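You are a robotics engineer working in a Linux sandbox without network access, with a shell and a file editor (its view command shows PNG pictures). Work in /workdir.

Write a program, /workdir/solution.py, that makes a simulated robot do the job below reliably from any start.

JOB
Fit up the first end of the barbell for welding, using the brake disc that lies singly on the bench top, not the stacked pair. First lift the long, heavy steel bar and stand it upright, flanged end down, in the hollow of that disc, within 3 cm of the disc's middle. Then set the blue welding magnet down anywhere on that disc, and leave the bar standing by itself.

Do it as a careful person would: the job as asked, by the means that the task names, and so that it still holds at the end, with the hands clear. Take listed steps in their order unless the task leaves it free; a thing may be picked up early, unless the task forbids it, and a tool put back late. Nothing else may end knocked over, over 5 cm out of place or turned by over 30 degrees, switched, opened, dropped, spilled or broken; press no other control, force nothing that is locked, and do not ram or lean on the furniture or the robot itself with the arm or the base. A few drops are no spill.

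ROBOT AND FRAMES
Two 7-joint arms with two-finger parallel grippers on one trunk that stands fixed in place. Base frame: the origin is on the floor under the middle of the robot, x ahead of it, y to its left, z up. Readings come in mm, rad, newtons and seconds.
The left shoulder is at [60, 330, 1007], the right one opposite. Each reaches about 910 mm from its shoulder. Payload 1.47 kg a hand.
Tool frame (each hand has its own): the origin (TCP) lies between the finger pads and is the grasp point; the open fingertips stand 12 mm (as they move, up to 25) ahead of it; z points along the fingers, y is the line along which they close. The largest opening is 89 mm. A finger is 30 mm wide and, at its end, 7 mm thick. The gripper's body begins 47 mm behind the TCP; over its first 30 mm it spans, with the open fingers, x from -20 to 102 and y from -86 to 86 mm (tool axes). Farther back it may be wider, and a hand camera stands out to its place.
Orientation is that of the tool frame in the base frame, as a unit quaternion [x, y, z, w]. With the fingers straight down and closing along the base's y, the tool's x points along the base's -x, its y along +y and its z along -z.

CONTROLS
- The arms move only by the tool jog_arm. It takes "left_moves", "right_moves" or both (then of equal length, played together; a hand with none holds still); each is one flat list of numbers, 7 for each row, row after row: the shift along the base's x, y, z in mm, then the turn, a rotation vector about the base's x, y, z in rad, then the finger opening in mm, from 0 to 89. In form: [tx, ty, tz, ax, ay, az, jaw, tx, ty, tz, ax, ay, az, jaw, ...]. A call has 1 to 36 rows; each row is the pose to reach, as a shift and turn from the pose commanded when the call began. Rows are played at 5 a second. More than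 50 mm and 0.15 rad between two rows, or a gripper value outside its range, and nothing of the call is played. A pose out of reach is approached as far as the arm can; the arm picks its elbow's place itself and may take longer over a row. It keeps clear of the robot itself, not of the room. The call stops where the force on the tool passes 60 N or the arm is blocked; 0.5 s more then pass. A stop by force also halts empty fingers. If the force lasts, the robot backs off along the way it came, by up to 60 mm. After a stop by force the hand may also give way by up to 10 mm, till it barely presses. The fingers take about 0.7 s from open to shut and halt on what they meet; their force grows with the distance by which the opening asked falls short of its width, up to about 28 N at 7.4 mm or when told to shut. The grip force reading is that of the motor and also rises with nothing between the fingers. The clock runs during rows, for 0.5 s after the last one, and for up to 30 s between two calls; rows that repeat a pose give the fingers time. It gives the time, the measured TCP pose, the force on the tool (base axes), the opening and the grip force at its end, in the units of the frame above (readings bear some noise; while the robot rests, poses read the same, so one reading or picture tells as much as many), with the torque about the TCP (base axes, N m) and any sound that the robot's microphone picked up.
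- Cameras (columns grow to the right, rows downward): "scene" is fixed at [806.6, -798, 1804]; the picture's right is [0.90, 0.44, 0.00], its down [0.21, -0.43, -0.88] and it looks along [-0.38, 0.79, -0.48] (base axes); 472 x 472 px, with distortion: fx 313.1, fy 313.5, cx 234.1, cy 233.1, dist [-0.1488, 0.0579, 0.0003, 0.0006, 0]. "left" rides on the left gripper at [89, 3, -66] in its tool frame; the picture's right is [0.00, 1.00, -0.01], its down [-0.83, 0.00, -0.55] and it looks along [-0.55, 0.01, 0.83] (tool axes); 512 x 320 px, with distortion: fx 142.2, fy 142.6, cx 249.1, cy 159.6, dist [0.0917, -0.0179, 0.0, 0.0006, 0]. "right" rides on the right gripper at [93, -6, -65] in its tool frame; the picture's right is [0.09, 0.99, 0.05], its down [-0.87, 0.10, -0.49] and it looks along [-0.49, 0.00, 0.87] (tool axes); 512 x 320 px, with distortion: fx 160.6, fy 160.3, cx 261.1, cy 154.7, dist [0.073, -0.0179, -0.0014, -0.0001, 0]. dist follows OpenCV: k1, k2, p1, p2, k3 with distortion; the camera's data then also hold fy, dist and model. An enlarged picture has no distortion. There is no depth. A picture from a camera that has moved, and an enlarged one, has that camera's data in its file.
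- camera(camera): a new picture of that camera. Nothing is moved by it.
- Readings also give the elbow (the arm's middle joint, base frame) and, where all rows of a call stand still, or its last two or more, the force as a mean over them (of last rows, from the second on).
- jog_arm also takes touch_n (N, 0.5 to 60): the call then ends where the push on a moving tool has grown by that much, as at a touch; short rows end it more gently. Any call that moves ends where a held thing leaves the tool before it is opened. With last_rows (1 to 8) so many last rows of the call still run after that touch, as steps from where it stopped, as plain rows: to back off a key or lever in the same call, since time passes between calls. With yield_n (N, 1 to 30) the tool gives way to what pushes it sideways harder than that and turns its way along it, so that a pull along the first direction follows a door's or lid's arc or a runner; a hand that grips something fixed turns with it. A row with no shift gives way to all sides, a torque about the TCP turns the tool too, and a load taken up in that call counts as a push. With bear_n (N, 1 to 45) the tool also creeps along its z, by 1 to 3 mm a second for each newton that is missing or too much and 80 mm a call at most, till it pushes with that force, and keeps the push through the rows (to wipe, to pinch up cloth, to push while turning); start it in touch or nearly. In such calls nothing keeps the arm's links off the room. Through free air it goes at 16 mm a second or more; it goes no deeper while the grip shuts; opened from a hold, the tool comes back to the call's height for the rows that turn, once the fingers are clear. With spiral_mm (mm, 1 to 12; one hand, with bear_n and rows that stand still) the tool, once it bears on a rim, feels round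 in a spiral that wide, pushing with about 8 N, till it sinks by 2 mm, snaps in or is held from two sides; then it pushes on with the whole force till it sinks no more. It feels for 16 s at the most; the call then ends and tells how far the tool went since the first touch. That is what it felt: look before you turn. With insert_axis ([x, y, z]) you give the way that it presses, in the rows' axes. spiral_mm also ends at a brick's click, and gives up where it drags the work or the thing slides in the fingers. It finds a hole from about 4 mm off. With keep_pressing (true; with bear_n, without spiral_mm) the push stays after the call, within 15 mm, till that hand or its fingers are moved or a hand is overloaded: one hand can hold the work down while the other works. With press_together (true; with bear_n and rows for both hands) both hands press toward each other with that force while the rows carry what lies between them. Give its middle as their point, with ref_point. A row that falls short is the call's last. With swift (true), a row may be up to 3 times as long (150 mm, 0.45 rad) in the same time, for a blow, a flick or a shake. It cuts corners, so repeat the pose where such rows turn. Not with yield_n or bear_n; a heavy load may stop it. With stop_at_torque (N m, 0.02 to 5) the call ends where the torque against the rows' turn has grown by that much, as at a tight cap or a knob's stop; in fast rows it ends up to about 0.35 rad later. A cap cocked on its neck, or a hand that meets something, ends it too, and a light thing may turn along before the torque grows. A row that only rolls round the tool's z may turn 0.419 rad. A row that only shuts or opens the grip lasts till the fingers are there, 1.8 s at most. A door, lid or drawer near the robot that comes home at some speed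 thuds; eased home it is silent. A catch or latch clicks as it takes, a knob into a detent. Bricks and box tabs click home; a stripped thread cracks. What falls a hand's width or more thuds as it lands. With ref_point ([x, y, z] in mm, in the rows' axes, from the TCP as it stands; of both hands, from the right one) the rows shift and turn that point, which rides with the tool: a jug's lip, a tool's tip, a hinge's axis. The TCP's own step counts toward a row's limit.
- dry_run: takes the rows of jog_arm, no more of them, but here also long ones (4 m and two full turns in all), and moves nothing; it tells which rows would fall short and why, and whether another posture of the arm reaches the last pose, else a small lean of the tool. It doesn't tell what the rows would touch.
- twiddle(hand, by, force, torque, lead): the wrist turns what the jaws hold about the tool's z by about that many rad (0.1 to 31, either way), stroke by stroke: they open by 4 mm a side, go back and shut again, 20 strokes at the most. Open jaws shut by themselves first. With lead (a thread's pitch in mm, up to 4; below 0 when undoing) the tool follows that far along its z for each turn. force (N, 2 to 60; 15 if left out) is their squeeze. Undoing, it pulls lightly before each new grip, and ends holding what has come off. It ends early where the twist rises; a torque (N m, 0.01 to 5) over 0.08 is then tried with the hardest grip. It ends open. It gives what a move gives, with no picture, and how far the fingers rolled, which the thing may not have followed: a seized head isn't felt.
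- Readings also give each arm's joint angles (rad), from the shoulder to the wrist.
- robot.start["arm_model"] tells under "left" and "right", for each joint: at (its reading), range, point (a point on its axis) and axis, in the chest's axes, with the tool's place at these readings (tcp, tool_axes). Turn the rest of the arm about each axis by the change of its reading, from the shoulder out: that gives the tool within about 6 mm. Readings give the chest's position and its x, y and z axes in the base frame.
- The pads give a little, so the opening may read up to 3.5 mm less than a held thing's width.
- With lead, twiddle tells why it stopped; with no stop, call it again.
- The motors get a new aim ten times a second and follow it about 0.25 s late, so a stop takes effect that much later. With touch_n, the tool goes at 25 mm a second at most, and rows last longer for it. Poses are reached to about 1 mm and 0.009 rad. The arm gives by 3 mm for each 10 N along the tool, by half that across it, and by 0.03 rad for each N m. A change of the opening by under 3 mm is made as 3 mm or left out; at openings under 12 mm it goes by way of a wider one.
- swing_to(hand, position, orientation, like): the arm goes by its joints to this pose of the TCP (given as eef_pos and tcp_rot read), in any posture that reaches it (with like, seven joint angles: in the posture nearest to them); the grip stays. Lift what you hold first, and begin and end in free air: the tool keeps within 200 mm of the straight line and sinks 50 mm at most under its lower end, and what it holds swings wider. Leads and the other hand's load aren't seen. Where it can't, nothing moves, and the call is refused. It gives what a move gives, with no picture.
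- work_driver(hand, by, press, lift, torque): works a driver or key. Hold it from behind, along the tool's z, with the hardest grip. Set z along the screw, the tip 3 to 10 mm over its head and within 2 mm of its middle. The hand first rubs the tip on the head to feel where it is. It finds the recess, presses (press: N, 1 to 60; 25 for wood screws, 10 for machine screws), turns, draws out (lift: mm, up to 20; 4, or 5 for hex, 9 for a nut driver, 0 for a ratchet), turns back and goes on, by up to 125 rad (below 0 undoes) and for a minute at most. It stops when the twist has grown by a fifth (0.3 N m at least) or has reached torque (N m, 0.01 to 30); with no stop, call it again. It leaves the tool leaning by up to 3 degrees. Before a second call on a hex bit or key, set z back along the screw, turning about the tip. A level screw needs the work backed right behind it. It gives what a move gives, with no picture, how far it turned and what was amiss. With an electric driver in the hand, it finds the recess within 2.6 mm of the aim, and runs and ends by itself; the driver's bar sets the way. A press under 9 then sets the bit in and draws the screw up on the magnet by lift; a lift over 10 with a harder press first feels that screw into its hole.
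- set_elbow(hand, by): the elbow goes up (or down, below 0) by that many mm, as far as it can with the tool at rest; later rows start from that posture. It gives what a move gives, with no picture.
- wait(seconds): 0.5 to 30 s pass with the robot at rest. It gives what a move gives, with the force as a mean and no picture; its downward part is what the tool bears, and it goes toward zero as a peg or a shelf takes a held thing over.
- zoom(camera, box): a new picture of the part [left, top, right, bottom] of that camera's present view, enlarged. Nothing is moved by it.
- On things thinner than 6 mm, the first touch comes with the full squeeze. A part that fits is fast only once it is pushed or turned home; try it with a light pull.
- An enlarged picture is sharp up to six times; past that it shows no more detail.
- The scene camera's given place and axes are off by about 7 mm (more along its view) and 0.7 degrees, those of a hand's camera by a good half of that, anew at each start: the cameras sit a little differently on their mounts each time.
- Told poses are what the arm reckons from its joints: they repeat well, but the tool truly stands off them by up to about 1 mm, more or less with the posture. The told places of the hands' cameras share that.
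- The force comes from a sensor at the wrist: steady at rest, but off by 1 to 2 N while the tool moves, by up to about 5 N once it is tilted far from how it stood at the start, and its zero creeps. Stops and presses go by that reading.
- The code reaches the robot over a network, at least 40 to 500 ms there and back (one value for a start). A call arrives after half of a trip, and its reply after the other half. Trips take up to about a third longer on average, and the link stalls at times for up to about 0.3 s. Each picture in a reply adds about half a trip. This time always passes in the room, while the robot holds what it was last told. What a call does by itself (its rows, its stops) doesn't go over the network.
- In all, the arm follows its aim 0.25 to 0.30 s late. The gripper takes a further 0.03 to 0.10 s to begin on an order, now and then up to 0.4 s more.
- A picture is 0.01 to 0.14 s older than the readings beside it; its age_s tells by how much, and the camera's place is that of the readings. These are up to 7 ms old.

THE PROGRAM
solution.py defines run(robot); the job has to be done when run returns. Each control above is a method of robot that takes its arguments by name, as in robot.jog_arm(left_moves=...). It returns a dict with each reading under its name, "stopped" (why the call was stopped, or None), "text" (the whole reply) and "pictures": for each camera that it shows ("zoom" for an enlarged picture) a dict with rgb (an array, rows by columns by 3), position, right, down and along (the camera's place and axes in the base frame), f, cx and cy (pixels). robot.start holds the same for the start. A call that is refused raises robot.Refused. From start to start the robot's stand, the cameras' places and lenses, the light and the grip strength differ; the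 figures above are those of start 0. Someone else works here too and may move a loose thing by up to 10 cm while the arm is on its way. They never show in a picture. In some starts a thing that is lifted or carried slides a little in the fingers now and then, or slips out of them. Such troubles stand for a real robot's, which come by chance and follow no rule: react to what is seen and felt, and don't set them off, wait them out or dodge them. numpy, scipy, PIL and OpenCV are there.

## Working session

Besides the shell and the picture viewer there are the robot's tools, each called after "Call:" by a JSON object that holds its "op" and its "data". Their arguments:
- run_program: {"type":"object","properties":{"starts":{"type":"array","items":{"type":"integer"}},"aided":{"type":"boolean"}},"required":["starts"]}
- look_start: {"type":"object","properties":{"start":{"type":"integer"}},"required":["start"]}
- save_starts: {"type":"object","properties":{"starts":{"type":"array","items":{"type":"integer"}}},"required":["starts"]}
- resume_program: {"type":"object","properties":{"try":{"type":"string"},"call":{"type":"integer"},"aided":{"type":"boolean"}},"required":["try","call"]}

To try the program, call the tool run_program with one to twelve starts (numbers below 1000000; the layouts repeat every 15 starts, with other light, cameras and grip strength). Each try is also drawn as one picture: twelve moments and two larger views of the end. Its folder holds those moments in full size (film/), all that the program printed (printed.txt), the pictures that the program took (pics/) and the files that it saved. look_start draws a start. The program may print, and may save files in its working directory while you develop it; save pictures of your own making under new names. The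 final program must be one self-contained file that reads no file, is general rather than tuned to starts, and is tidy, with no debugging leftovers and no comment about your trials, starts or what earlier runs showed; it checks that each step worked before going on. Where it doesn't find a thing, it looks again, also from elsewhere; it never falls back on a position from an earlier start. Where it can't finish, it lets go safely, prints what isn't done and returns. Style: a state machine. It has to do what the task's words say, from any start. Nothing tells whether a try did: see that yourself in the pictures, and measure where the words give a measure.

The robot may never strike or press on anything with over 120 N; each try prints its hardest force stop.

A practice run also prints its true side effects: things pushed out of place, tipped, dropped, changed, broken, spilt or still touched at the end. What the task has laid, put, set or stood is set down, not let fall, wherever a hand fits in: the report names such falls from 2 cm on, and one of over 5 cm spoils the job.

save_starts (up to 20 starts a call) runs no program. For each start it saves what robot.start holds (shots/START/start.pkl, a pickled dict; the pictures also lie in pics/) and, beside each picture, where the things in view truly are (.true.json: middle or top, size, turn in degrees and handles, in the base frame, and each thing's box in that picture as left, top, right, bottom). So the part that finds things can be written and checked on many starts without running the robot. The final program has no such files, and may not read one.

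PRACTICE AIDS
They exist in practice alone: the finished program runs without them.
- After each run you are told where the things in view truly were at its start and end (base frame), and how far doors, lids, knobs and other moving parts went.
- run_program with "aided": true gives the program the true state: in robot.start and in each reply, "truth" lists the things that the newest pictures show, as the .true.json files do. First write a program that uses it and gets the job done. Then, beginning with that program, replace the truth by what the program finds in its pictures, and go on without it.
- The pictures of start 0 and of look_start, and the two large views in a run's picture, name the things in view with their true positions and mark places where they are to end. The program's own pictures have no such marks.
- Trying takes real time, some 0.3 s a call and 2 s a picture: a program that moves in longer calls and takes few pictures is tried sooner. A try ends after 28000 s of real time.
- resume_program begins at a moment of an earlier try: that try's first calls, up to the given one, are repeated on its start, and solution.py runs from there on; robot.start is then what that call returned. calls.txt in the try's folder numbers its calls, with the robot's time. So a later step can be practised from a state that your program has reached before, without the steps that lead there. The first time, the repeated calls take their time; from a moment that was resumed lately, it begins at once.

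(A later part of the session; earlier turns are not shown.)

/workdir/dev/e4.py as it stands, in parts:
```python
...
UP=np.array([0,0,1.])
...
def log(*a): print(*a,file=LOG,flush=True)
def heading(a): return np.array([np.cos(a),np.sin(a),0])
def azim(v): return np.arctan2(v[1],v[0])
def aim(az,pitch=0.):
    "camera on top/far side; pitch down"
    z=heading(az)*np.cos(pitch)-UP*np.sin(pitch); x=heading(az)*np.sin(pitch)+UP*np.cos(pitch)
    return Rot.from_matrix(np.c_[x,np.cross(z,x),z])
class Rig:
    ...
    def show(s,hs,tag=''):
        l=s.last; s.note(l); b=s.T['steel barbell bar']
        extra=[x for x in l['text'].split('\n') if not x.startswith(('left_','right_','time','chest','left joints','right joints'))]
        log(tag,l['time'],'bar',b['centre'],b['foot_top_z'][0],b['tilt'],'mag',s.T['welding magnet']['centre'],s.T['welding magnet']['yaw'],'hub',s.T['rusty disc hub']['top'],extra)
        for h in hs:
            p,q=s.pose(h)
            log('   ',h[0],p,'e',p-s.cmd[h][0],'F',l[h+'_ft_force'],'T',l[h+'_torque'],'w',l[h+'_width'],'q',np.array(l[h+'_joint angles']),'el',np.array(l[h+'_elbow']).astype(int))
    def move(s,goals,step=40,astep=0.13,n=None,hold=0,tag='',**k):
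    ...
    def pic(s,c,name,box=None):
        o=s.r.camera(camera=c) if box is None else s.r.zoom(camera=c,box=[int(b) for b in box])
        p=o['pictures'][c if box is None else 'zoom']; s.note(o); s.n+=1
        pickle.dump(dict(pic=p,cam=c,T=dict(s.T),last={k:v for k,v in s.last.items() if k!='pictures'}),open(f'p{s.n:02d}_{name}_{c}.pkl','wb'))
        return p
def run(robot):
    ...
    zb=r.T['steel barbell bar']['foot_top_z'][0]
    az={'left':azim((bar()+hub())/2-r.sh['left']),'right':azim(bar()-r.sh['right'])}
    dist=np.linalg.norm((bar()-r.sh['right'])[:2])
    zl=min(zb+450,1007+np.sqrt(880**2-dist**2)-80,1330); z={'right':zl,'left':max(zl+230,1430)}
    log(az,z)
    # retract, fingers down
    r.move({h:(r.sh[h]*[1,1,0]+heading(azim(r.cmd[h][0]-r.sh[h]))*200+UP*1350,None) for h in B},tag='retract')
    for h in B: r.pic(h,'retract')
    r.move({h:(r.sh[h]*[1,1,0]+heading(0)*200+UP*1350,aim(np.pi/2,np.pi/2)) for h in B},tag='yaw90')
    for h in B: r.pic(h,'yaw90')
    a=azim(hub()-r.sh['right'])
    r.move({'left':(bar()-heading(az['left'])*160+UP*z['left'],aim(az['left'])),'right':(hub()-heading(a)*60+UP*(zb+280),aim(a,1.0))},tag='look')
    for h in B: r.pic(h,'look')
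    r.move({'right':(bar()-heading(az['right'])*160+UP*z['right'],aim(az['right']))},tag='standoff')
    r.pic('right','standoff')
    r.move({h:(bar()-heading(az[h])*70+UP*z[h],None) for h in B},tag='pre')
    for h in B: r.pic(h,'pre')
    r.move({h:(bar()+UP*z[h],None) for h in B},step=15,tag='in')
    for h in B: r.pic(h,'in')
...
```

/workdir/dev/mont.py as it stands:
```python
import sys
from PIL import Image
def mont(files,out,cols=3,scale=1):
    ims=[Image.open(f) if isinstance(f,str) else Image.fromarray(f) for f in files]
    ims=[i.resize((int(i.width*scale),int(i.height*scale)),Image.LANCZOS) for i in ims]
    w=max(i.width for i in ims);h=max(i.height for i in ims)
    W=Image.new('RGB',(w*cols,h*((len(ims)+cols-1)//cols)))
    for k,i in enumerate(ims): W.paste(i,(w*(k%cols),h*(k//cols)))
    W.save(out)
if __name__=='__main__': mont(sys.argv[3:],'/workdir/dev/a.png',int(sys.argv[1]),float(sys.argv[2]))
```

Call:
{"op": "run_program", "data": {"starts": [0,13,11], "aided": true}}

```text
start 0: the program ran to its end; ended at 106 s after 77 calls; force stops 0; side effects: none; picture: runs/008_start0/film.png
truly, at the start (base frame, mm): steel barbell bar middle [550.0, 232.0, 1329.0], turned -84.0 degrees; rusty disc hub top [625.0, 3.0, 854.0], turned -96.0 degrees; welding magnet middle [531.0, -211.0, 855.0], turned -84.0 degrees; brake disc middle [625.0, 3.0, 870.0], turned -84.0 degrees; welding gauntlet middle [456.0, 399.0, 861.0]
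truly, at the end (base frame, mm): steel barbell bar middle [550.0, 232.0, 1329.0], turned -84.0 degrees; rusty disc hub top [625.0, 3.0, 854.0], turned -96.0 degrees; welding magnet middle [530.0, -19.0, 898.0], turned 47.0 degrees; brake disc middle [625.0, 3.0, 870.0], turned -84.0 degrees; large steel washer middle [761.0, -126.0, 850.0], turned -71.0 degrees; top drawer middle [460.0, 239.0, 739.0], slid to 45.6 (shut 0.0, open 355.0); brush jar middle [759.0, 234.0, 903.0], turned 36.0 degrees; cross screwdriver middle [454.0, 276.0, 733.0], turned 4.0 degrees; welding gauntlet middle [456.0, 399.0, 861.0]
truly, parts that move: top drawer slides from 0 (shut) to 355 (open) mm: 45.6 at the start, 45.6 to 45.6 on the way, 45.6 at the end

start 13: the program ran to its end; ended at 103 s after 77 calls; force stops 0; side effects: none; picture: runs/008_start13/film.png
truly, at the start (base frame, mm): steel barbell bar middle [473.0, 220.0, 1213.0], turned -92.0 degrees; rusty disc hub top [513.0, -14.0, 778.0], turned -104.0 degrees; welding magnet middle [390.0, -210.0, 779.0], turned -92.0 degrees; brake disc middle [513.0, -14.0, 792.0], turned -92.0 degrees
truly, at the end (base frame, mm): steel barbell bar middle [473.0, 220.0, 1213.0], turned -92.0 degrees; rusty disc hub top [513.0, -14.0, 778.0], turned -104.0 degrees; welding magnet middle [422.0, -44.0, 819.0], turned 51.0 degrees; brake disc middle [513.0, -14.0, 792.0], turned -92.0 degrees; large steel washer middle [568.0, -211.0, 774.0], turned -101.0 degrees; large steel washer middle [651.0, -148.0, 774.0], turned -45.0 degrees; top drawer middle [432.0, 238.0, 673.0], slid to 0.0 (shut 0.0, open 350.0); spare wire spool middle [705.0, 149.0, 818.0], turned -55.0 degrees
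truly, parts that move: top drawer slides from 0 (shut) to 350 (open) mm: 0 at the start, 0 to 0 on the way, 0 at the end; second drawer slides from 0 (shut) to 350 (open) mm: 0 at the start, 0 to 0 on the way, 0 at the end

start 11: the program ran to its end; ended at 89 s after 77 calls; force stops 0; side effects: none; picture: runs/008_start11/film.png
truly, at the start (base frame, mm): steel barbell bar middle [509.0, 364.0, 1323.0], turned -90.0 degrees; rusty disc hub top [564.0, 105.0, 849.0], turned -102.0 degrees; welding magnet middle [438.0, -118.0, 850.0], turned -90.0 degrees; brake disc middle [564.0, 105.0, 864.0], turned -90.0 degrees
truly, at the end (base frame, mm): steel barbell bar middle [509.0, 364.0, 1323.0], turned -90.0 degrees; rusty disc hub top [564.0, 105.0, 849.0], turned -102.0 degrees; welding magnet middle [438.0, -118.0, 850.0], turned -90.0 degrees; brake disc middle [564.0, 105.0, 864.0], turned -90.0 degrees
```

```bash
cd /workdir; head -17 runs/008_start0/log.txt | sed 's/ mag .*hub[^]]*]//' | cut -c1-420; echo; head -8 runs/008_start11/log.txt | sed 's/ mag .*hub[^]]*]//' | cut -c1-420
```

```text
{'left': np.float64(-0.38292364611141555), 'right': np.float64(0.8540230028006799)} {'right': 1298.0, 'left': 1528.0}
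retract 1.5 bar [550.0, 232.0, 1329.0] 848.0 0 []
    l [ 259.7  330.1 1350.1] e [-0.5   0.13  0.1 ] F [0.1, 0.4, -0.5] T [-0.04, 0.0, 0.0] w 88.8 q [ 1.55 -0.59 -0.47  1.1  -0.46  2.53 -2.37] el [  80  456 1276]
    r [ 260.4 -330.1 1349.6] e [ 0.2   0.07 -0.4 ] F [0.0, -0.1, -0.3] T [0.0, -0.01, 0.0] w 88.8 q [ 1.13 -0.5  -0.43  1.14 -0.31  2.44 -2.63] el [  38 -428 1286]
yaw90 4.6 bar [550.0, 232.0, 1329.0] 848.0 0 ["left hand out of reach, approached as far as the arm can: row 10 (row 10: the arm would meet the robot's body; short by 0.0 mm and 0.122 rad)"]
    l [ 260.2  329.9 1350.2] e [0.  0.  0.2] F [0.1, 0.3, -0.1] T [-0.04, 0.02, 0.0] w 88.8 q [ 2.09 -0.73 -0.38  1.02 -0.66  2.73 -3.05] el [ 156  456 1258]
    r [ 260.9 -329.9 1349.6] e [ 0.7  0.2 -0.4] F [-0.2, 0.0, 0.2] T [0.0, -0.03, 0.01] w 88.8 q [ 0.71 -0.43 -0.3   1.15 -0.18  2.39 -1.63] el [  12 -390 1295]
look 6.0 bar [550.0, 232.0, 1329.0] 848.0 0 ["left hand out of reach, approached as far as the arm can: row 1 (row 1: the arm would meet the robot's body; short by 13.0 mm and 0.122 rad)"]
    l [ 260.1  329.7 1350.2] e [-141.49   37.92 -177.8 ] F [-0.2, -0.2, 0.0] T [0.04, -0.02, 0.0] w 88.8 q [ 2.09 -0.73 -0.38  1.02 -0.66  2.73 -3.05] el [ 156  456 1258]
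    r [ 277.3 -313.1 1337.6] e [-296.02 -285.62  209.6 ] F [-0.2, 0.0, 0.2] T [-0.02, -0.03, 0.02] w 88.8 q [ 0.7  -0.45 -0.29  1.24 -0.14  2.29 -1.55] el [   7 -393 1293]
standoff 10.5 bar [550.0, 232.0, 1329.0] 848.0 0 []
    r [ 445.1  111.8 1297.6] e [ 0.21  0.43 -0.4 ] F [-0.5, 1.0, -2.0] T [0.23, -0.22, -0.12] w 88.8 q [ 2.17 -0.36 -0.95  2.12  0.75 -0.58 -0.98] el [ 138 -368 1292]
pre 11.6 bar [550.0, 232.0, 1329.0] 848.0 0 ["left hand out of reach, approached as far as the arm can: row 1 (row 1: the arm would meet the robot's body; short by 37.0 mm and 0.0 rad)"]
    l [ 260.2  329.8 1350.1] e [-224.87   71.65 -177.9 ] F [0.0, 0.3, -0.2] T [-0.02, 0.01, 0.0] w 88.8 q [ 2.09 -0.73 -0.38  1.02 -0.67  2.73 -3.05] el [ 155  457 1258]
    r [ 453.3  119.4 1297.8] e [-50.71 -59.82  -0.2 ] F [-0.1, 1.0, -1.8] T [0.21, -0.19, -0.1] w 88.8 q [ 2.21 -0.33 -1.02  2.09  0.71 -0.56 -0.92] el [ 137 -357 1293]
in 13.6 bar [550.0, 232.0, 1329.0] 848.0 0 ["left hand out of reach, approached as far as the arm can: row 1 (row 1: the arm would meet the robot's body; short by 14.0 mm and 0.0 rad)"]
    l [ 260.8  329.1 1350.3] e [-289.2   97.1 -177.7] F [0.2, 0.1, -0.3] T [0.0, 0.02, 0.0] w 88.8 q [ 2.09 -0.72 -0.38  1.02 -0.67  2.72 -3.05] el [ 156  456 1259]

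{'left': np.float64(-0.1978395557843785), 'right': np.float64(0.996652826454657)} {'right': np.float64(1229.080767345424), 'left': np.float64(1459.080767345424)}
retract 1.5 bar [509.0, 364.0, 1323.0] 843.0 0 []
    l [ 260.   329.6 1350. ] e [-0.1  -0.03  0.  ] F [0.1, -0.2, 0.1] T [0.03, 0.01, 0.0] w 88.9 q [-1.19 -0.51  0.44  1.13  0.33  2.45  2.6 ] el [  42  227 1285]
    r [ 259.5 -330.1 1349.9] e [-0.6  -0.03 -0.1 ] F [-0.2, 0.3, 0.2] T [-0.03, -0.03, 0.0] w 88.9 q [-0.96 -0.47  0.38  1.15  0.26  2.41  2.72] el [  26 -245 1291]
yaw90 4.2 bar [509.0, 364.0, 1323.0] 843.0 0 ["right hand out of reach, approached as far as the arm can: row 9 (row 9: the arm would meet the robot's body; short by 0.0 mm and 0.07 rad)"]
    l [ 260.3  329.6 1349.6] e [ 0.2 -0.4 -0.4] F [0.2, -0.4, 0.0] T [0.06, 0.03, 0.01] w 88.9 q [-0.81 -0.44  0.34  1.15  0.21  2.4   1.71] el [  16  260 1293]
    r [ 260.2 -329.4 1350.3] e [0.1 0.6 0.3] F [-0.1, -0.2, -0.1] T [0.04, 0.0, 0.0] w 88.9 q [-2.   -0.7   0.41  1.04  0.64  2.69  3.06] el [ 143 -199 1261]
look 5.3 bar [509.0, 364.0, 1323.0] 843.0 0 ["right hand out of reach, approached as far as the arm can: row 1 (row 1: the arm would meet the robot's body; short by 28.0 mm and 0.052 rad)"]
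```

```bash
cd /workdir && python3 - <<'E'
import pickle,glob,numpy as np
np.set_printoptions(precision=2,suppress=True,linewidth=200)
seen={}
for s in sorted(int(x.split('/')[-1]) for x in glob.glob('shots/*')):
    st=pickle.load(open(f'shots/{s}/start.pkl','rb'))
    q=np.r_[st['left_joint angles'],st['right_joint angles']]
    for k,v in seen.items():
        if abs(v[0]-q).max()<0.05: v[1].append(s);break
    else: seen[s]=(q,[s],st)
for q,ss,st in seen.values(): print(ss,q[:7],q[7:],st['left_tcp_rot'],st['right_tcp_rot'],st['left_elbow'],st['right_elbow'])
E
```

```text
[0, 1, 2, 3, 4, 5, 6, 12, 14, 15, 16, 17, 18, 19, 20, 21, 27, 29, 30, 31, 32, 33, 36, 42, 44, 51, 59, 66] [ 1.56 -0.92 -0.57  1.69 -0.56  2.2  -2.3 ] [ 1.14 -0.73 -0.52  1.72 -0.38  2.05 -2.59] [0.0, 1.0, 0.0, 0.0] [0.0, 1.0, 0.0, 0.0] [86.9, 534.9, 1221.1] [16.1, -488.1, 1255.9]
[7] [-0.76 -0.18 -0.09  1.08 -0.02  2.24  2.28] [ 0.73  0.07  0.07  0.79 -0.01  2.29 -2.35] [0.0, 1.0, 0.0, 0.0] [0.001, 1.0, 0.0, 0.0] [55.0, 332.0, 1305.0] [111.0, -279.0, 1296.0]
[8] [ 0.87 -0.15 -0.14  0.97 -0.03  2.32 -2.44] [ 0.65  0.09  0.13  0.68 -0.02  2.38 -2.38] [0.0, 1.0, 0.0, -0.001] [0.0, 1.0, 0.0, 0.0] [70.9, 329.1, 1304.1] [117.1, -278.0, 1293.9]
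[9, 11, 24] [-1.19 -0.75  0.53  1.72  0.41  2.06  2.56] [-0.96 -0.67  0.47  1.74  0.31  2.    2.69] [0.0, 1.0, -0.001, 0.001] [0.0, 1.0, 0.0, 0.0] [23.1, 165.1, 1251.9] [-4.1, -197.0, 1266.1]
[10] [ 0.73  0.07 -0.    0.66  0.    2.41 -2.41] [ 0.69 -0.05  0.    0.81  0.    2.37 -2.45] [0.0, 1.0, 0.0, 0.0] [0.0, 1.0, 0.001, 0.001] [115.0, 280.8, 1295.0] [90.0, -305.0, 1302.1]
[13] [ 0.74 -0.2  -0.04  1.1  -0.01  2.24 -2.44] [ 0.49 -0.12  0.19  1.02  0.03  2.24 -2.44] [-0.001, 1.0, 0.0, 0.0] [0.001, 1.0, 0.001, 0.0] [57.1, 335.1, 1304.9] [70.0, -313.1, 1304.0]
[22] [-0.76 -0.18 -0.09  1.08 -0.02  2.25  2.28] [ 0.69  0.03  0.09  0.84 -0.    2.27 -2.36] [0.001, 1.0, -0.001, -0.002] [0.0, 1.0, 0.0, 0.0] [55.1, 331.8, 1305.0] [103.9, -287.0, 1298.0]
[23] [ 0.52 -0.12  0.13  0.94  0.03  2.32 -2.48] [-1.07 -0.71  0.5   1.73  0.36  2.03  2.63] [0.0, 1.0, -0.001, -0.001] [0.0, 1.0, 0.0, 0.0] [71.0, 316.0, 1304.1] [8.0, -181.1, 1259.9]
[25] [-0.91 -0.66  0.45  1.74  0.29  2.    2.72] [ 0.74 -0.03 -0.04  0.79 -0.    2.38 -2.44] [0.0, 1.0, 0.001, -0.001] [0.0, 1.0, 0.0, 0.0] [-8.9, 204.0, 1268.0] [94.1, -301.8, 1301.0]
[26] [ 1.46 -0.52 -0.92  1.46 -0.44  1.97 -2.72] [-0.96 -0.67  0.47  1.74  0.31  2.    2.69] [0.0, 1.0, 0.0, 0.0] [0.0, 1.0, 0.0, 0.0] [88.9, 450.0, 1277.8] [-4.1, -197.2, 1266.2]
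[28] [ 0.73 -0.18 -0.03  1.09 -0.01  2.24 -2.44] [ 0.64 -0.14  0.06  1.04  0.01  2.24 -2.44] [-0.002, 1.0, 0.0, 0.001] [0.0, 1.0, 0.0, 0.0] [60.1, 331.9, 1305.0] [66.9, -321.1, 1304.0]
```

```bash
cd /workdir && python3 - <<'E'
s=open('dev/e4.py').read()
a=s.index("    r.move({h:(r.sh[h]*[1,1,0]+heading(0)*200"); b=s.index("    a=azim(hub()-r.sh['right'])")
s=s[:a]+'''    m=robot.start['arm_model']
    sg={h:np.sign(m[h]['axis'][6][2]*m[h]['at'][6]) for h in B}
    r.move({h:(r.sh[h]*[1,1,0]+heading(0)*200+UP*1350,aim(sg[h]*np.pi/2,np.pi/2)) for h in B},tag='yaw90')
    for h in B: r.pic(h,'yaw90')
'''+s[b:]
s=s.replace("""log(tag,l['time'],'bar',b['centre'],b['foot_top_z'][0],b['tilt'],'mag',s.T['welding magnet']['centre'],s.T['welding magnet']['yaw'],'hub',s.T['rusty disc hub']['top'],extra)""",
"""now=dict(bar=(b['centre'],b['foot_top_z'][0],b['tilt']),mag=(s.T['welding magnet']['centre'],s.T['welding magnet']['yaw']),hub=s.T['rusty disc hub']['top'])
        log(tag,l['time'],str({k:v for k,v in now.items() if v!=getattr(s,'was',{}).get(k)}).replace('.0','').replace(', ',' '),extra); s.was=now""")
s=s.replace("""log('   ',h[0],p,'e',p-s.cmd[h][0],'F',l[h+'_ft_force'],'T',l[h+'_torque'],'w',l[h+'_width'],'q',np.array(l[h+'_joint angles']),'el',np.array(l[h+'_elbow']).astype(int))""",
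"""f=lambda v,n=1:' '.join(f'{x:.{n}f}' for x in v)
            log('  ',h[0],f(p,0),'|e',f(p-s.cmd[h][0]),'|F',f(l[h+'_ft_force']),'|T',f(l[h+'_torque'],2),'|w',l[h+'_width'],'|q',f(l[h+'_joint angles']),'|el',f(l[h+'_elbow'],0))""")
open('dev/e4.py','w').write(s)
E
cp dev/e4.py solution.py
```

```text
(no output)
```

Call:
{"op": "run_program", "data": {"starts": [0,13,11], "aided": true}}

```text
start 0: the program ran to its end; ended at 113 s after 77 calls; force stops 0; side effects: none; picture: runs/009_start0/film.png
truly, at the start (base frame, mm): steel barbell bar middle [550.0, 232.0, 1329.0], turned -84.0 degrees; rusty disc hub top [625.0, 3.0, 854.0], turned -96.0 degrees; welding magnet middle [531.0, -211.0, 855.0], turned -84.0 degrees; brake disc middle [625.0, 3.0, 870.0], turned -84.0 degrees; welding gauntlet middle [456.0, 399.0, 861.0]
truly, at the end (base frame, mm): steel barbell bar middle [628.0, 1.0, 1335.0], turned -86.0 degrees; rusty disc hub top [625.0, 3.0, 854.0], turned -96.0 degrees; welding magnet middle [531.0, -20.0, 898.0], turned 48.0 degrees; brake disc middle [625.0, 3.0, 870.0], turned -84.0 degrees; large steel washer middle [761.0, -126.0, 850.0], turned -71.0 degrees; top drawer middle [460.0, 239.0, 739.0], slid to 45.6 (shut 0.0, open 355.0); brush jar middle [759.0, 234.0, 903.0], turned 36.0 degrees; welding gauntlet middle [456.0, 399.0, 861.0]
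truly, parts that move: front hinge leaf turns from 0 (shut) to 180 (open) degrees: -0 at the start, -0 to -0 on the way, -0 at the end; back hinge leaf turns from 0 (shut) to 180 (open) degrees: -0 at the start, -0 to -0 on the way, -0 at the end; thumb screw turns from 0 (shut) to 720 (open) degrees: 0 at the start, 0 to 0 on the way, 0 at the end; top drawer slides from 0 (shut) to 355 (open) mm: 45.6 at the start, 45.6 to 45.6 on the way, 45.6 at the end

start 13: the program ran to its end; ended at 107 s after 77 calls; force stops 0; side effects: none; picture: runs/009_start13/film.png
truly, at the start (base frame, mm): steel barbell bar middle [473.0, 220.0, 1213.0], turned -92.0 degrees; rusty disc hub top [513.0, -14.0, 778.0], turned -104.0 degrees; welding magnet middle [390.0, -210.0, 779.0], turned -92.0 degrees; brake disc middle [513.0, -14.0, 792.0], turned -92.0 degrees
truly, at the end (base frame, mm): steel barbell bar middle [510.0, -13.0, 1219.0], turned -89.0 degrees; rusty disc hub top [513.0, -14.0, 778.0], turned -104.0 degrees; welding magnet middle [400.0, -21.0, 819.0], turned -53.0 degrees; brake disc middle [513.0, -14.0, 792.0], turned -92.0 degrees; large steel washer middle [568.0, -211.0, 774.0], turned -101.0 degrees; large steel washer middle [651.0, -148.0, 774.0], turned -45.0 degrees; top drawer middle [432.0, 238.0, 673.0], slid to 0.0 (shut 0.0, open 350.0); spare wire spool middle [705.0, 149.0, 818.0], turned -55.0 degrees
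truly, parts that move: front hinge leaf turns from 0 (shut) to 180 (open) degrees: -0 at the start, -0 to -0 on the way, -0 at the end; back hinge leaf turns from 0 (shut) to 180 (open) degrees: -0 at the start, -0 to -0 on the way, -0 at the end; thumb screw turns from 0 (shut) to 720 (open) degrees: 0 at the start, 0 to 0 on the way, 0 at the end; top drawer slides from 0 (shut) to 350 (open) mm: 0 at the start, 0 to 0 on the way, 0 at the end

start 11: the program ran to its end; ended at 112 s after 77 calls; force stops 0; side effects: none; picture: runs/009_start11/film.png
truly, at the start (base frame, mm): steel barbell bar middle [509.0, 364.0, 1323.0], turned -90.0 degrees; rusty disc hub top [564.0, 105.0, 849.0], turned -102.0 degrees; welding magnet middle [438.0, -118.0, 850.0], turned -90.0 degrees; brake disc middle [564.0, 105.0, 864.0], turned -90.0 degrees
truly, at the end (base frame, mm): steel barbell bar middle [562.0, 103.0, 1329.0], turned -93.0 degrees; rusty disc hub top [564.0, 105.0, 849.0], turned -102.0 degrees; welding magnet middle [468.0, 62.0, 893.0], turned 57.0 degrees; brake disc middle [564.0, 105.0, 864.0], turned -90.0 degrees; large steel washer middle [681.0, -102.0, 845.0], turned -112.0 degrees; lid middle [797.0, 226.0, 994.0], turned 39.0 degrees; top drawer middle [462.0, 382.0, 734.0], slid to 0.0 (shut 0.0, open 390.0)
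truly, parts that move: front hinge leaf turns from 0 (shut) to 180 (open) degrees: -0 at the start, -0 to -0 on the way, -0 at the end; thumb screw turns from 0 (shut) to 720 (open) degrees: 0 at the start, 0 to 0 on the way, 0 at the end; back hinge leaf turns from 0 (shut) to 180 (open) degrees: -0 at the start, -0 to -0 on the way, -0 at the end; top drawer slides from 0 (shut) to 390 (open) mm: 0 at the start, 0 to 0 on the way, 0 at the end; second drawer slides from 0 (shut) to 390 (open) mm: 67.7 at the start, 67.7 to 67.7 on the way, 67.7 at the end
```

```bash
cd /workdir; cut -c1-200 runs/009_start13/log.txt
```

```text
{'left': np.float64(-0.4828584201166257), 'right': np.float64(0.926713653658919)} {'right': 1222.0, 'left': 1452.0}
retract 2.0 {'bar': ([473 220 1213] 772 0) 'mag': ([390 -210 779] -92) 'hub': [513 -14 778]} []
   l 216 203 1350 |e 1.0 -0.5 -0.2 |F 0.0 -0.3 -0.3 |T 0.05 -0.01 -0.01 |w 88.7 |q 0.7 -0.4 -0.0 1.2 -0.0 2.4 -2.4 |el 17 372 1298
   r 211 -198 1350 |e 1.1 -0.5 -0.5 |F 0.0 -0.3 -0.4 |T 0.04 0.01 0.00 |w 88.7 |q 0.5 -0.4 0.1 1.2 0.1 2.4 -2.5 |el 1 -354 1298
yaw90 6.3 {} []
   l 260 330 1350 |e 0.2 0.2 -0.4 |F 0.0 0.1 -0.2 |T -0.01 0.00 0.00 |w 88.7 |q 0.3 -0.4 -0.1 1.2 -0.1 2.4 -1.5 |el 1 355 1298
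   r 260 -330 1350 |e 0.0 0.5 0.0 |F -0.1 -0.5 -0.4 |T 0.06 -0.02 0.00 |w 88.7 |q 0.0 -0.4 -0.0 1.2 -0.0 2.4 -1.6 |el -1 -334 1298
look 10.3 {} []
   l 331 294 1452 |e 0.0 -0.6 0.1 |F -0.3 -0.4 0.2 |T 0.00 0.04 0.08 |w 88.7 |q -0.1 -1.1 -0.1 2.2 1.0 0.8 -0.9 |el -180 302 1180
   r 463 -49 1051 |e -0.7 -0.5 -0.7 |F 0.1 0.5 0.0 |T -0.06 0.01 -0.03 |w 88.7 |q -0.2 -0.5 0.7 2.3 0.6 0.6 -0.4 |el -26 -275 1287
standoff 13.1 {} []
   r 376 92 1222 |e -0.4 0.4 0.4 |F 1.9 1.0 -0.3 |T -0.02 0.02 0.12 |w 88.7 |q 0.0 -0.7 0.8 2.3 2.6 0.4 -2.1 |el -92 -292 1260
pre 15.2 {} []
   l 410 253 1452 |e -0.7 0.9 0.2 |F 0.1 -0.3 0.0 |T -0.01 0.01 0.05 |w 88.7 |q -0.1 -0.9 0.1 2.2 1.1 0.6 -1.0 |el -138 311 1228
   r 430 164 1222 |e -0.6 0.4 0.2 |F 1.7 1.2 0.4 |T -0.10 0.08 0.06 |w 88.7 |q -0.4 -0.4 1.2 2.0 2.7 0.3 -2.3 |el -13 -245 1283
in 18.0 {} []
   l 474 220 1452 |e 0.5 0.2 0.2 |F -0.4 -0.3 -0.2 |T -0.03 -0.02 0.08 |w 88.7 |q -0.0 -0.7 0.2 2.1 1.2 0.4 -1.0 |el -91 316 1263
   r 473 220 1222 |e 0.0 0.2 -0.3 |F 1.9 1.2 0.2 |T -0.08 0.06 0.09 |w 88.7 |q -1.0 -0.4 1.8 1.7 2.7 0.3 -2.3 |el 33 -193 1270
wait 19.8 {} []
   l 473 220 1452 |e 0.4 0.2 0.3 |F -0.2 -0.3 -0.1 |T -0.02 0.00 0.07 |w 88.7 |q -0.0 -0.7 0.2 2.1 1.2 0.4 -1.0 |el -91 316 1263
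   r 473 220 1222 |e 0.0 0.2 -0.4 |F 1.7 1.2 0.1 |T -0.06 0.05 0.08 |w 88.7 |q -1.0 -0.4 1.8 1.7 2.7 0.3 -2.3 |el 33 -193 1270
grip40 21.0 {} []
   l 473 220 1452 |e 0.4 0.2 0.3 |F -0.3 -0.3 -0.4 |T -0.04 -0.04 0.07 |w 40.5 |q -0.0 -0.7 0.2 2.1 1.2 0.4 -1.0 |el -91 316 1263
   r 473 220 1222 |e -0.1 0.2 -0.4 |F 1.8 1.1 0.1 |T -0.06 0.05 0.09 |w 40.5 |q -1.0 -0.4 1.8 1.7 2.7 0.3 -2.3 |el 33 -193 1270
grip0 22.3 {} []
   l 474 220 1452 |e 0.5 0.4 0.3 |F 0.3 0.2 -0.3 |T 0.11 0.01 -0.02 |w 26.8 |q -0.0 -0.7 0.2 2.1 1.2 0.4 -1.0 |el -91 316 1263
   r 473 220 1222 |e 0.0 0.3 -0.4 |F 0.9 1.1 0.6 |T -0.41 0.06 0.05 |w 27.2 |q -1.0 -0.4 1.8 1.7 2.7 0.3 -2.3 |el 33 -193 1270
wait 23.9 {} []
   l 473 220 1452 |e 0.4 0.3 0.3 |F 0.8 0.3 -0.2 |T -0.22 -0.49 -0.05 |w 26.8 |q -0.0 -0.7 0.2 2.1 1.2 0.4 -1.0 |el -91 316 1263
   r 473 220 1222 |e -0.1 0.2 -0.4 |F 1.1 0.3 0.9 |T -0.55 0.30 0.13 |w 27.2 |q -1.0 -0.4 1.8 1.7 2.7 0.3 -2.3 |el 33 -194 1270
lift 25.5 {'bar': ([473 220 1230] 789 0)} []
   l 474 220 1469 |e 1.0 -0.2 -3.0 |F -0.9 -1.4 -9.4 |T -0.10 0.26 0.41 |w 26.8 |q -0.1 -0.7 0.2 2.0 1.1 0.5 -1.0 |el -85 312 1266
   r 473 220 1238 |e 0.1 0.0 -3.5 |F 2.3 2.9 -9.6 |T -0.18 0.22 -0.37 |w 27.2 |q -1.0 -0.4 1.8 1.7 2.6 0.2 -2.3 |el 38 -198 1273
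wait 27.1 {'bar': ([474 220 1231] 790 0)} []
   l 474 220 1470 |e 0.9 0.4 -2.2 |F -0.5 -1.7 -10.0 |T -0.29 -0.01 0.55 |w 26.8 |q -0.1 -0.7 0.2 2.0 1.1 0.5 -1.0 |el -85 312 1267
   r 474 220 1239 |e 0.6 0.1 -2.7 |F 2.5 2.7 -9.2 |T -0.08 0.09 -0.40 |w 27.2 |q -1.0 -0.4 1.8 1.7 2.6 0.2 -2.3 |el 38 -197 1273
lift 29.1 {'bar': ([474 220 1286] 845 0)} []
   l 473 220 1525 |e 0.3 0.3 -2.4 |F 0.0 -1.2 -8.8 |T -0.19 0.03 0.23 |w 26.8 |q -0.1 -0.6 0.2 1.8 1.0 0.6 -0.8 |el -62 304 1277
   r 474 220 1294 |e 0.7 -0.1 -2.9 |F 2.7 1.7 -10.2 |T -0.12 -0.01 -0.03 |w 27.2 |q -1.1 -0.3 2.0 1.5 2.4 0.1 -2.1 |el 56 -209 1279
wait 30.7 {'bar': ([473 221 1286] 845 0)} []
   l 473 220 1524 |e 0.3 0.5 -2.6 |F 0.6 0.9 -7.9 |T 0.25 0.10 -0.48 |w 26.8 |q -0.1 -0.6 0.2 1.8 1.0 0.6 -0.8 |el -62 304 1277
   r 473 220 1294 |e 0.2 0.5 -3.1 |F 1.3 0.0 -10.3 |T -0.13 -0.09 0.56 |w 27.2 |q -1.1 -0.3 2.0 1.5 2.4 0.1 -2.1 |el 56 -208 1279
carry 34.7 {'bar': ([488 141 1286] 845 0)} []
   l 487 142 1525 |e 1.0 0.0 -2.0 |F 0.3 0.6 -7.0 |T 0.22 0.26 -0.31 |w 26.8 |q -0.2 -0.6 0.4 1.7 1.0 0.4 -0.7 |el -45 284 1282
   r 488 141 1295 |e 1.7 -0.4 -2.0 |F 0.9 -0.1 -10.9 |T -0.16 -0.21 0.45 |w 27.2 |q -0.9 0.1 1.8 1.6 2.8 0.0 -3.0 |el 112 -315 1300
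carry 37.9 {'bar': ([499 64 1287] 846 0)} []
   l 500 64 1525 |e 0.6 0.6 -1.6 |F -0.3 0.5 -7.6 |T 0.19 0.12 -0.40 |w 26.8 |q -0.4 -0.5 0.7 1.6 0.8 0.3 -0.5 |el -19 263 1286
   r 499 64 1295 |e 0.2 1.0 -1.6 |F 2.3 0.6 -10.5 |T -0.10 -0.10 0.58 |w 27.2 |q -1.3 0.3 2.2 1.8 2.6 -0.0 -2.9 |el 115 -384 1295
carry 41.9 {'bar': ([512 -15 1287] 846 0)} []
   l 512 -14 1526 |e 0.5 0.5 -1.1 |F 0.1 0.1 -5.7 |T -0.05 0.14 -0.25 |w 26.8 |q -0.7 -0.4 1.0 1.5 0.6 0.3 -0.2 |el 15 233 1285
   r 512 -15 1296 |e 0.0 0.4 -0.8 |F 2.0 1.4 -12.6 |T 0.07 -0.21 0.37 |w 27.2 |q -1.4 0.6 2.3 1.9 2.3 -0.1 -2.7 |el 117 -450 1273
corr 43.1 {'bar': ([512 -14 1287] 846 0)} []
   l 513 -14 1526 |e 0.1 0.2 -1.3 |F -1.1 -0.4 -4.7 |T 0.15 0.27 -0.21 |w 26.8 |q -0.7 -0.4 1.0 1.5 0.6 0.3 -0.2 |el 15 234 1285
   r 512 -14 1296 |e -0.9 -0.1 -0.6 |F 2.8 1.1 -13.6 |T -0.11 -0.17 0.44 |w 27.2 |q -1.4 0.6 2.3 1.9 2.3 -0.1 -2.7 |el 118 -449 1273
down 45.7 {'bar': ([513 -14 1237] 796 0)} []
   l 514 -14 1475 |e 0.9 -0.3 -1.6 |F -0.2 -0.4 -5.1 |T -0.28 0.23 -0.06 |w 26.8 |q -0.5 -0.4 1.0 1.7 0.7 0.1 -0.3 |el -4 243 1284
   r 513 -14 1246 |e 0.0 -0.4 -1.0 |F 2.0 0.7 -13.9 |T 0.31 -0.24 0.28 |w 27.2 |q -1.6 0.5 2.4 2.1 2.3 0.1 -2.7 |el 94 -442 1281
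wait 47.3 {} []
   l 514 -14 1476 |e 0.6 -0.0 -1.2 |F 0.3 -0.1 -6.2 |T -0.26 0.24 -0.10 |w 26.8 |q -0.5 -0.4 1.0 1.7 0.7 0.1 -0.3 |el -4 243 1284
   r 513 -14 1246 |e 0.0 -0.1 -0.6 |F 2.0 0.8 -13.1 |T 0.35 -0.31 0.27 |w 27.2 |q -1.6 0.5 2.4 2.1 2.3 0.1 -2.7 |el 94 -441 1281
down 52.4 {'bar': ([511 -14 1219] 778 0)} ["stopped in row 22 (right hand): the force on the tool changed by as much as was asked; the commanded pose now lies on the row's line, as far along as the to
   l 513 -13 1458 |e -0.4 0.6 10.8 |F -0.4 -0.3 -0.2 |T 0.07 0.23 0.00 |w 26.8 |q -0.5 -0.4 0.9 1.8 0.7 0.1 -0.4 |el -8 248 1285
   r 512 -14 1229 |e -1.5 0.4 11.6 |F 2.0 1.5 -8.9 |T 0.01 -0.04 0.15 |w 27.2 |q -1.6 0.5 2.4 2.1 2.4 0.2 -2.7 |el 89 -439 1282
wait 54.0 {'bar': ([512 -14 1219] 778 0)} []
   l 513 -14 1458 |e 0.6 -0.7 -0.1 |F -1.2 0.1 1.4 |T 0.28 0.75 -0.01 |w 26.8 |q -0.5 -0.4 0.9 1.8 0.7 0.1 -0.4 |el -7 248 1285
   r 512 -14 1229 |e 0.9 -0.3 0.1 |F 1.4 1.5 -8.3 |T -0.04 0.04 0.16 |w 27.2 |q -1.6 0.5 2.4 2.1 2.4 0.2 -2.7 |el 90 -439 1282
grip38 55.8 {'bar': ([509 -15 1219] 778 0)} []
   l 512 -14 1458 |e -0.2 -0.4 0.0 |F 0.0 -0.2 0.1 |T -0.01 0.01 0.03 |w 37.6 |q -0.5 -0.4 0.9 1.8 0.7 0.1 -0.4 |el -8 249 1285
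   r 513 -14 1226 |e 1.2 -0.6 -2.3 |F 2.1 1.2 0.2 |T -0.06 0.06 0.13 |w 37.6 |q -1.6 0.5 2.4 2.1 2.4 0.2 -2.7 |el 90 -439 1282
wait 58.4 {'bar': ([511 -14 1219] 778 0)} []
   l 513 -14 1458 |e 0.0 -0.1 0.0 |F 0.4 -0.3 0.0 |T -0.02 0.00 0.02 |w 37.6 |q -0.5 -0.4 0.9 1.8 0.7 0.1 -0.4 |el -8 248 1285
   r 513 -14 1227 |e 1.2 -0.5 -1.9 |F 2.1 1.2 0.1 |T -0.05 0.05 0.12 |w 37.6 |q -1.6 0.5 2.4 2.1 2.4 0.2 -2.7 |el 90 -439 1282
grip89 60.2 {} []
   l 513 -14 1458 |e 0.0 -0.1 0.0 |F 0.4 -0.3 -0.1 |T -0.02 -0.01 0.02 |w 88.7 |q -0.5 -0.4 0.9 1.8 0.7 0.1 -0.4 |el -8 248 1285
   r 513 -14 1227 |e 1.2 -0.5 -1.9 |F 2.0 1.3 0.2 |T -0.06 0.06 0.10 |w 88.7 |q -1.6 0.5 2.4 2.1 2.4 0.2 -2.7 |el 90 -439 1282
wait 61.8 {} []
   l 513 -14 1458 |e 0.0 -0.2 0.0 |F 0.4 -0.3 -0.1 |T -0.02 -0.01 0.02 |w 88.7 |q -0.5 -0.4 0.9 1.8 0.7 0.1 -0.4 |el -8 248 1285
   r 513 -14 1227 |e 1.2 -0.5 -1.9 |F 2.0 1.2 0.2 |T -0.07 0.06 0.12 |w 88.7 |q -1.6 0.5 2.4 2.1 2.4 0.2 -2.7 |el 90 -439 1282
out 64.4 {} []
   l 415 38 1458 |e 0.0 0.0 0.3 |F 0.1 -0.2 0.1 |T 0.00 0.03 0.02 |w 88.7 |q -0.1 -0.8 0.6 2.0 0.8 0.2 -0.4 |el -103 276 1250
   r 446 -102 1226 |e 0.9 -0.7 -2.4 |F 1.9 1.1 0.6 |T -0.10 0.09 0.11 |w 88.7 |q -1.8 0.9 2.6 2.4 2.2 0.0 -2.6 |el 37 -532 1224
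park 67.0 {} []
   l 310 330 1500 |e 0.4 0.0 -0.4 |F 0.3 -0.5 0.0 |T 0.01 0.01 0.06 |w 88.7 |q -0.4 -1.0 0.0 1.8 0.4 1.1 -0.3 |el -136 244 1214
abovemag 70.3 {} []
   r 400 -220 1070 |e 1.3 -0.1 -1.7 |F -0.2 -0.3 -0.2 |T 0.04 -0.03 0.01 |w 88.7 |q -0.8 0.7 1.8 1.7 2.5 -1.6 -2.9 |el 221 -419 1241
abovemag 72.9 {} []
   r 400 -220 881 |e 1.5 -0.5 -1.1 |F -0.2 0.0 -0.2 |T 0.00 -0.02 0.01 |w 88.7 |q -0.8 0.8 1.5 2.1 2.3 -1.2 -2.7 |el 243 -434 1217
abovemag 74.0 {} []
   r 400 -220 826 |e 0.7 -0.4 -1.5 |F -0.1 -0.1 0.0 |T 0.03 -0.02 0.00 |w 88.7 |q -0.7 0.8 1.4 2.2 2.2 -1.0 -2.7 |el 260 -428 1204
touch 79.3 {} ["stopped in row 23 (right hand): the force on the tool changed by as much as was asked; the commanded pose now lies on the row's line, as far along as the tool got"]
   r 400 -220 785 |e 1.5 -0.3 7.8 |F 0.0 -0.2 0.2 |T 0.03 0.02 0.02 |w 88.7 |q -0.6 0.8 1.3 2.2 2.1 -1.0 -2.6 |el 274 -423 1192
up 80.2 {} []
   r 400 -220 794 |e -0.6 -0.1 0.2 |F -0.3 -0.1 -0.1 |T 0.00 -0.05 0.00 |w 88.7 |q -0.6 0.8 1.3 2.2 2.1 -1.0 -2.6 |el 270 -424 1196
grip0 82.0 {'mag': ([386 -205 779] -92)} []
   r 400 -220 794 |e -0.8 0.3 0.7 |F -2.0 -0.7 4.0 |T 0.34 -0.15 0.06 |w 62.3 |q -0.6 0.8 1.3 2.2 2.1 -1.0 -2.6 |el 270 -423 1196
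wait 83.6 {'mag': ([387 -206 779] -92)} []
   r 400 -220 795 |e -0.1 -0.1 0.8 |F -1.1 0.7 3.6 |T -0.06 -0.11 0.01 |w 62.3 |q -0.6 0.8 1.3 2.2 2.1 -1.0 -2.6 |el 270 -424 1196
lift 85.3 {'mag': ([386 -206 782] -92)} []
   r 400 -220 798 |e -0.8 -0.3 -0.7 |F -0.4 -0.4 -2.9 |T 0.04 -0.08 0.00 |w 62.3 |q -0.6 0.8 1.3 2.2 2.1 -1.0 -2.6 |el 269 -424 1197
wait 86.9 {} []
   r 400 -220 798 |e -0.8 -0.3 -0.7 |F -0.5 -0.2 -2.9 |T 0.02 -0.08 0.00 |w 62.3 |q -0.6 0.8 1.3 2.2 2.1 -1.0 -2.6 |el 269 -424 1197
lift 89.1 {'mag': ([387 -206 853] -92)} []
   r 400 -220 869 |e 0.0 -0.1 -0.1 |F -0.1 -0.2 -2.7 |T 0.02 -0.03 0.00 |w 62.3 |q -0.8 0.8 1.5 2.1 2.3 -1.1 -2.7 |el 248 -434 1213
wait 90.7 {} []
   r 400 -220 868 |e -0.1 -0.1 -0.3 |F -0.1 -0.2 -2.6 |T 0.02 -0.03 0.00 |w 62.3 |q -0.8 0.8 1.5 2.1 2.3 -1.1 -2.7 |el 248 -434 1213
turn 92.6 {'mag': ([381 -217 853] -53)} ['right hand out of reach, approached as far as the arm can: row 6 (row 6: joint 6, 7 at its end (1 is at the shoulder); short by 1.0 mm and 0.07 rad)']
   r 400 -220 869 |e -0.4 -0.1 -0.1 |F 0.0 -0.2 -2.9 |T 0.04 -0.01 0.00 |w 62.3 |q -0.7 1.4 1.8 2.2 1.8 -1.7 -3.1 |el 311 -479 1066
carry 96.1 {'mag': ([401 -21 853] -53)} []
   r 420 -24 868 |e -0.4 0.4 -0.8 |F -0.1 -0.5 -2.8 |T 0.07 -0.03 0.00 |w 62.3 |q -0.0 1.2 1.5 1.6 1.9 -1.5 -3.0 |el 339 -290 1102
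down 100.8 {'bar': ([510 -13 1219] 778 0) 'mag': ([400 -21 819] -53)} ["stopped in row 20 (right hand): the force on the tool changed by as much as was asked; the commanded pose now lies on the row's 
   r 419 -24 834 |e -0.6 0.2 10.4 |F -0.5 0.0 -2.6 |T 0.00 -0.09 0.01 |w 62.3 |q -0.1 1.3 1.5 1.6 1.9 -1.5 -3.0 |el 344 -292 1088
wait 102.4 {} []
   r 419 -24 834 |e 0.0 0.1 0.1 |F -0.6 0.0 -2.7 |T 0.00 -0.10 0.01 |w 62.3 |q -0.1 1.3 1.5 1.6 1.9 -1.5 -3.0 |el 344 -292 1088
grip89 103.4 {} []
   r 420 -24 834 |e 0.1 0.1 0.3 |F -0.6 0.0 0.1 |T 0.00 -0.09 0.00 |w 88.7 |q -0.1 1.3 1.5 1.6 1.9 -1.5 -3.0 |el 344 -292 1088
 104.8 {} []
   r 419 -24 864 |e 0.0 -0.2 0.3 |F -0.3 -0.3 -0.4 |T 0.04 -0.03 0.00 |w 88.7 |q -0.0 1.2 1.5 1.6 1.9 -1.5 -3.0 |el 340 -291 1100
 106.8 {} []
   r 340 -33 964 |e 0.3 -0.5 0.0 |F -0.1 -0.2 0.0 |T 0.03 -0.01 0.01 |w 88.7 |q -0.1 1.0 1.7 1.8 2.1 -1.6 -2.9 |el 310 -305 1167
```

View /workdir/runs/009_start13/film.png

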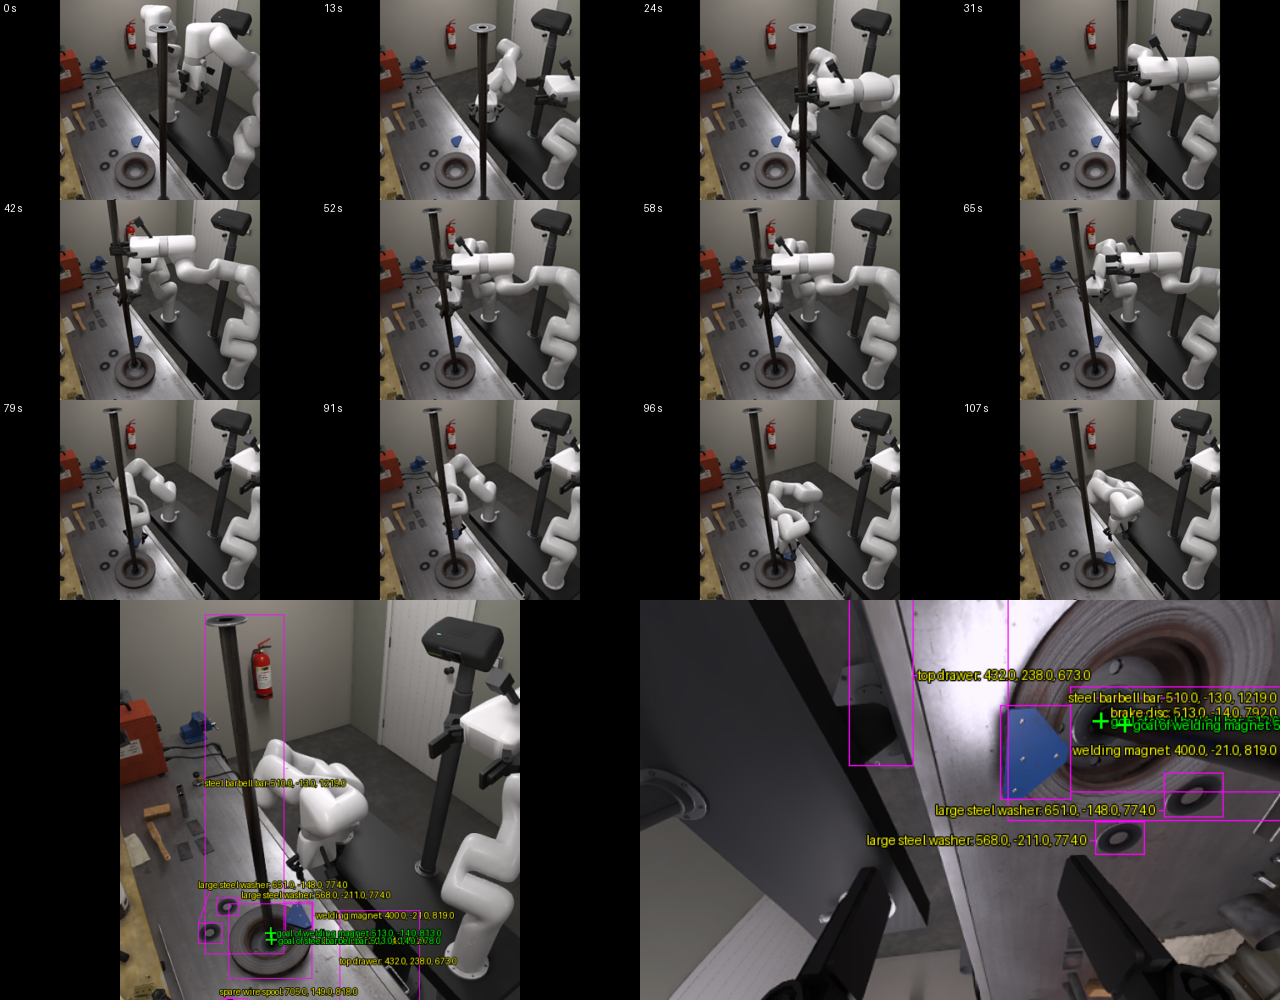

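```bash
cd /workdir && cat > dev/pm.py <<'E'
import sys,glob,pickle
sys.path.insert(0,'/workdir/dev')
from mont import mont
d=sys.argv[1]
fs=[sorted(glob.glob(f'{d}/p*_{n}.pkl'))[0] for n in sys.argv[3:]]
mont([pickle.load(open(f,'rb'))['pic']['rgb'] for f in fs],'/workdir/dev/a.png',int(sys.argv[2]))
E
python3 dev/pm.py runs/009_start11 3 retract_left yaw90_left look_left pre_left in_left lifted_left look_right standoff_right pre_right lifted_right out_right out_left
```

```text
(no output)
```

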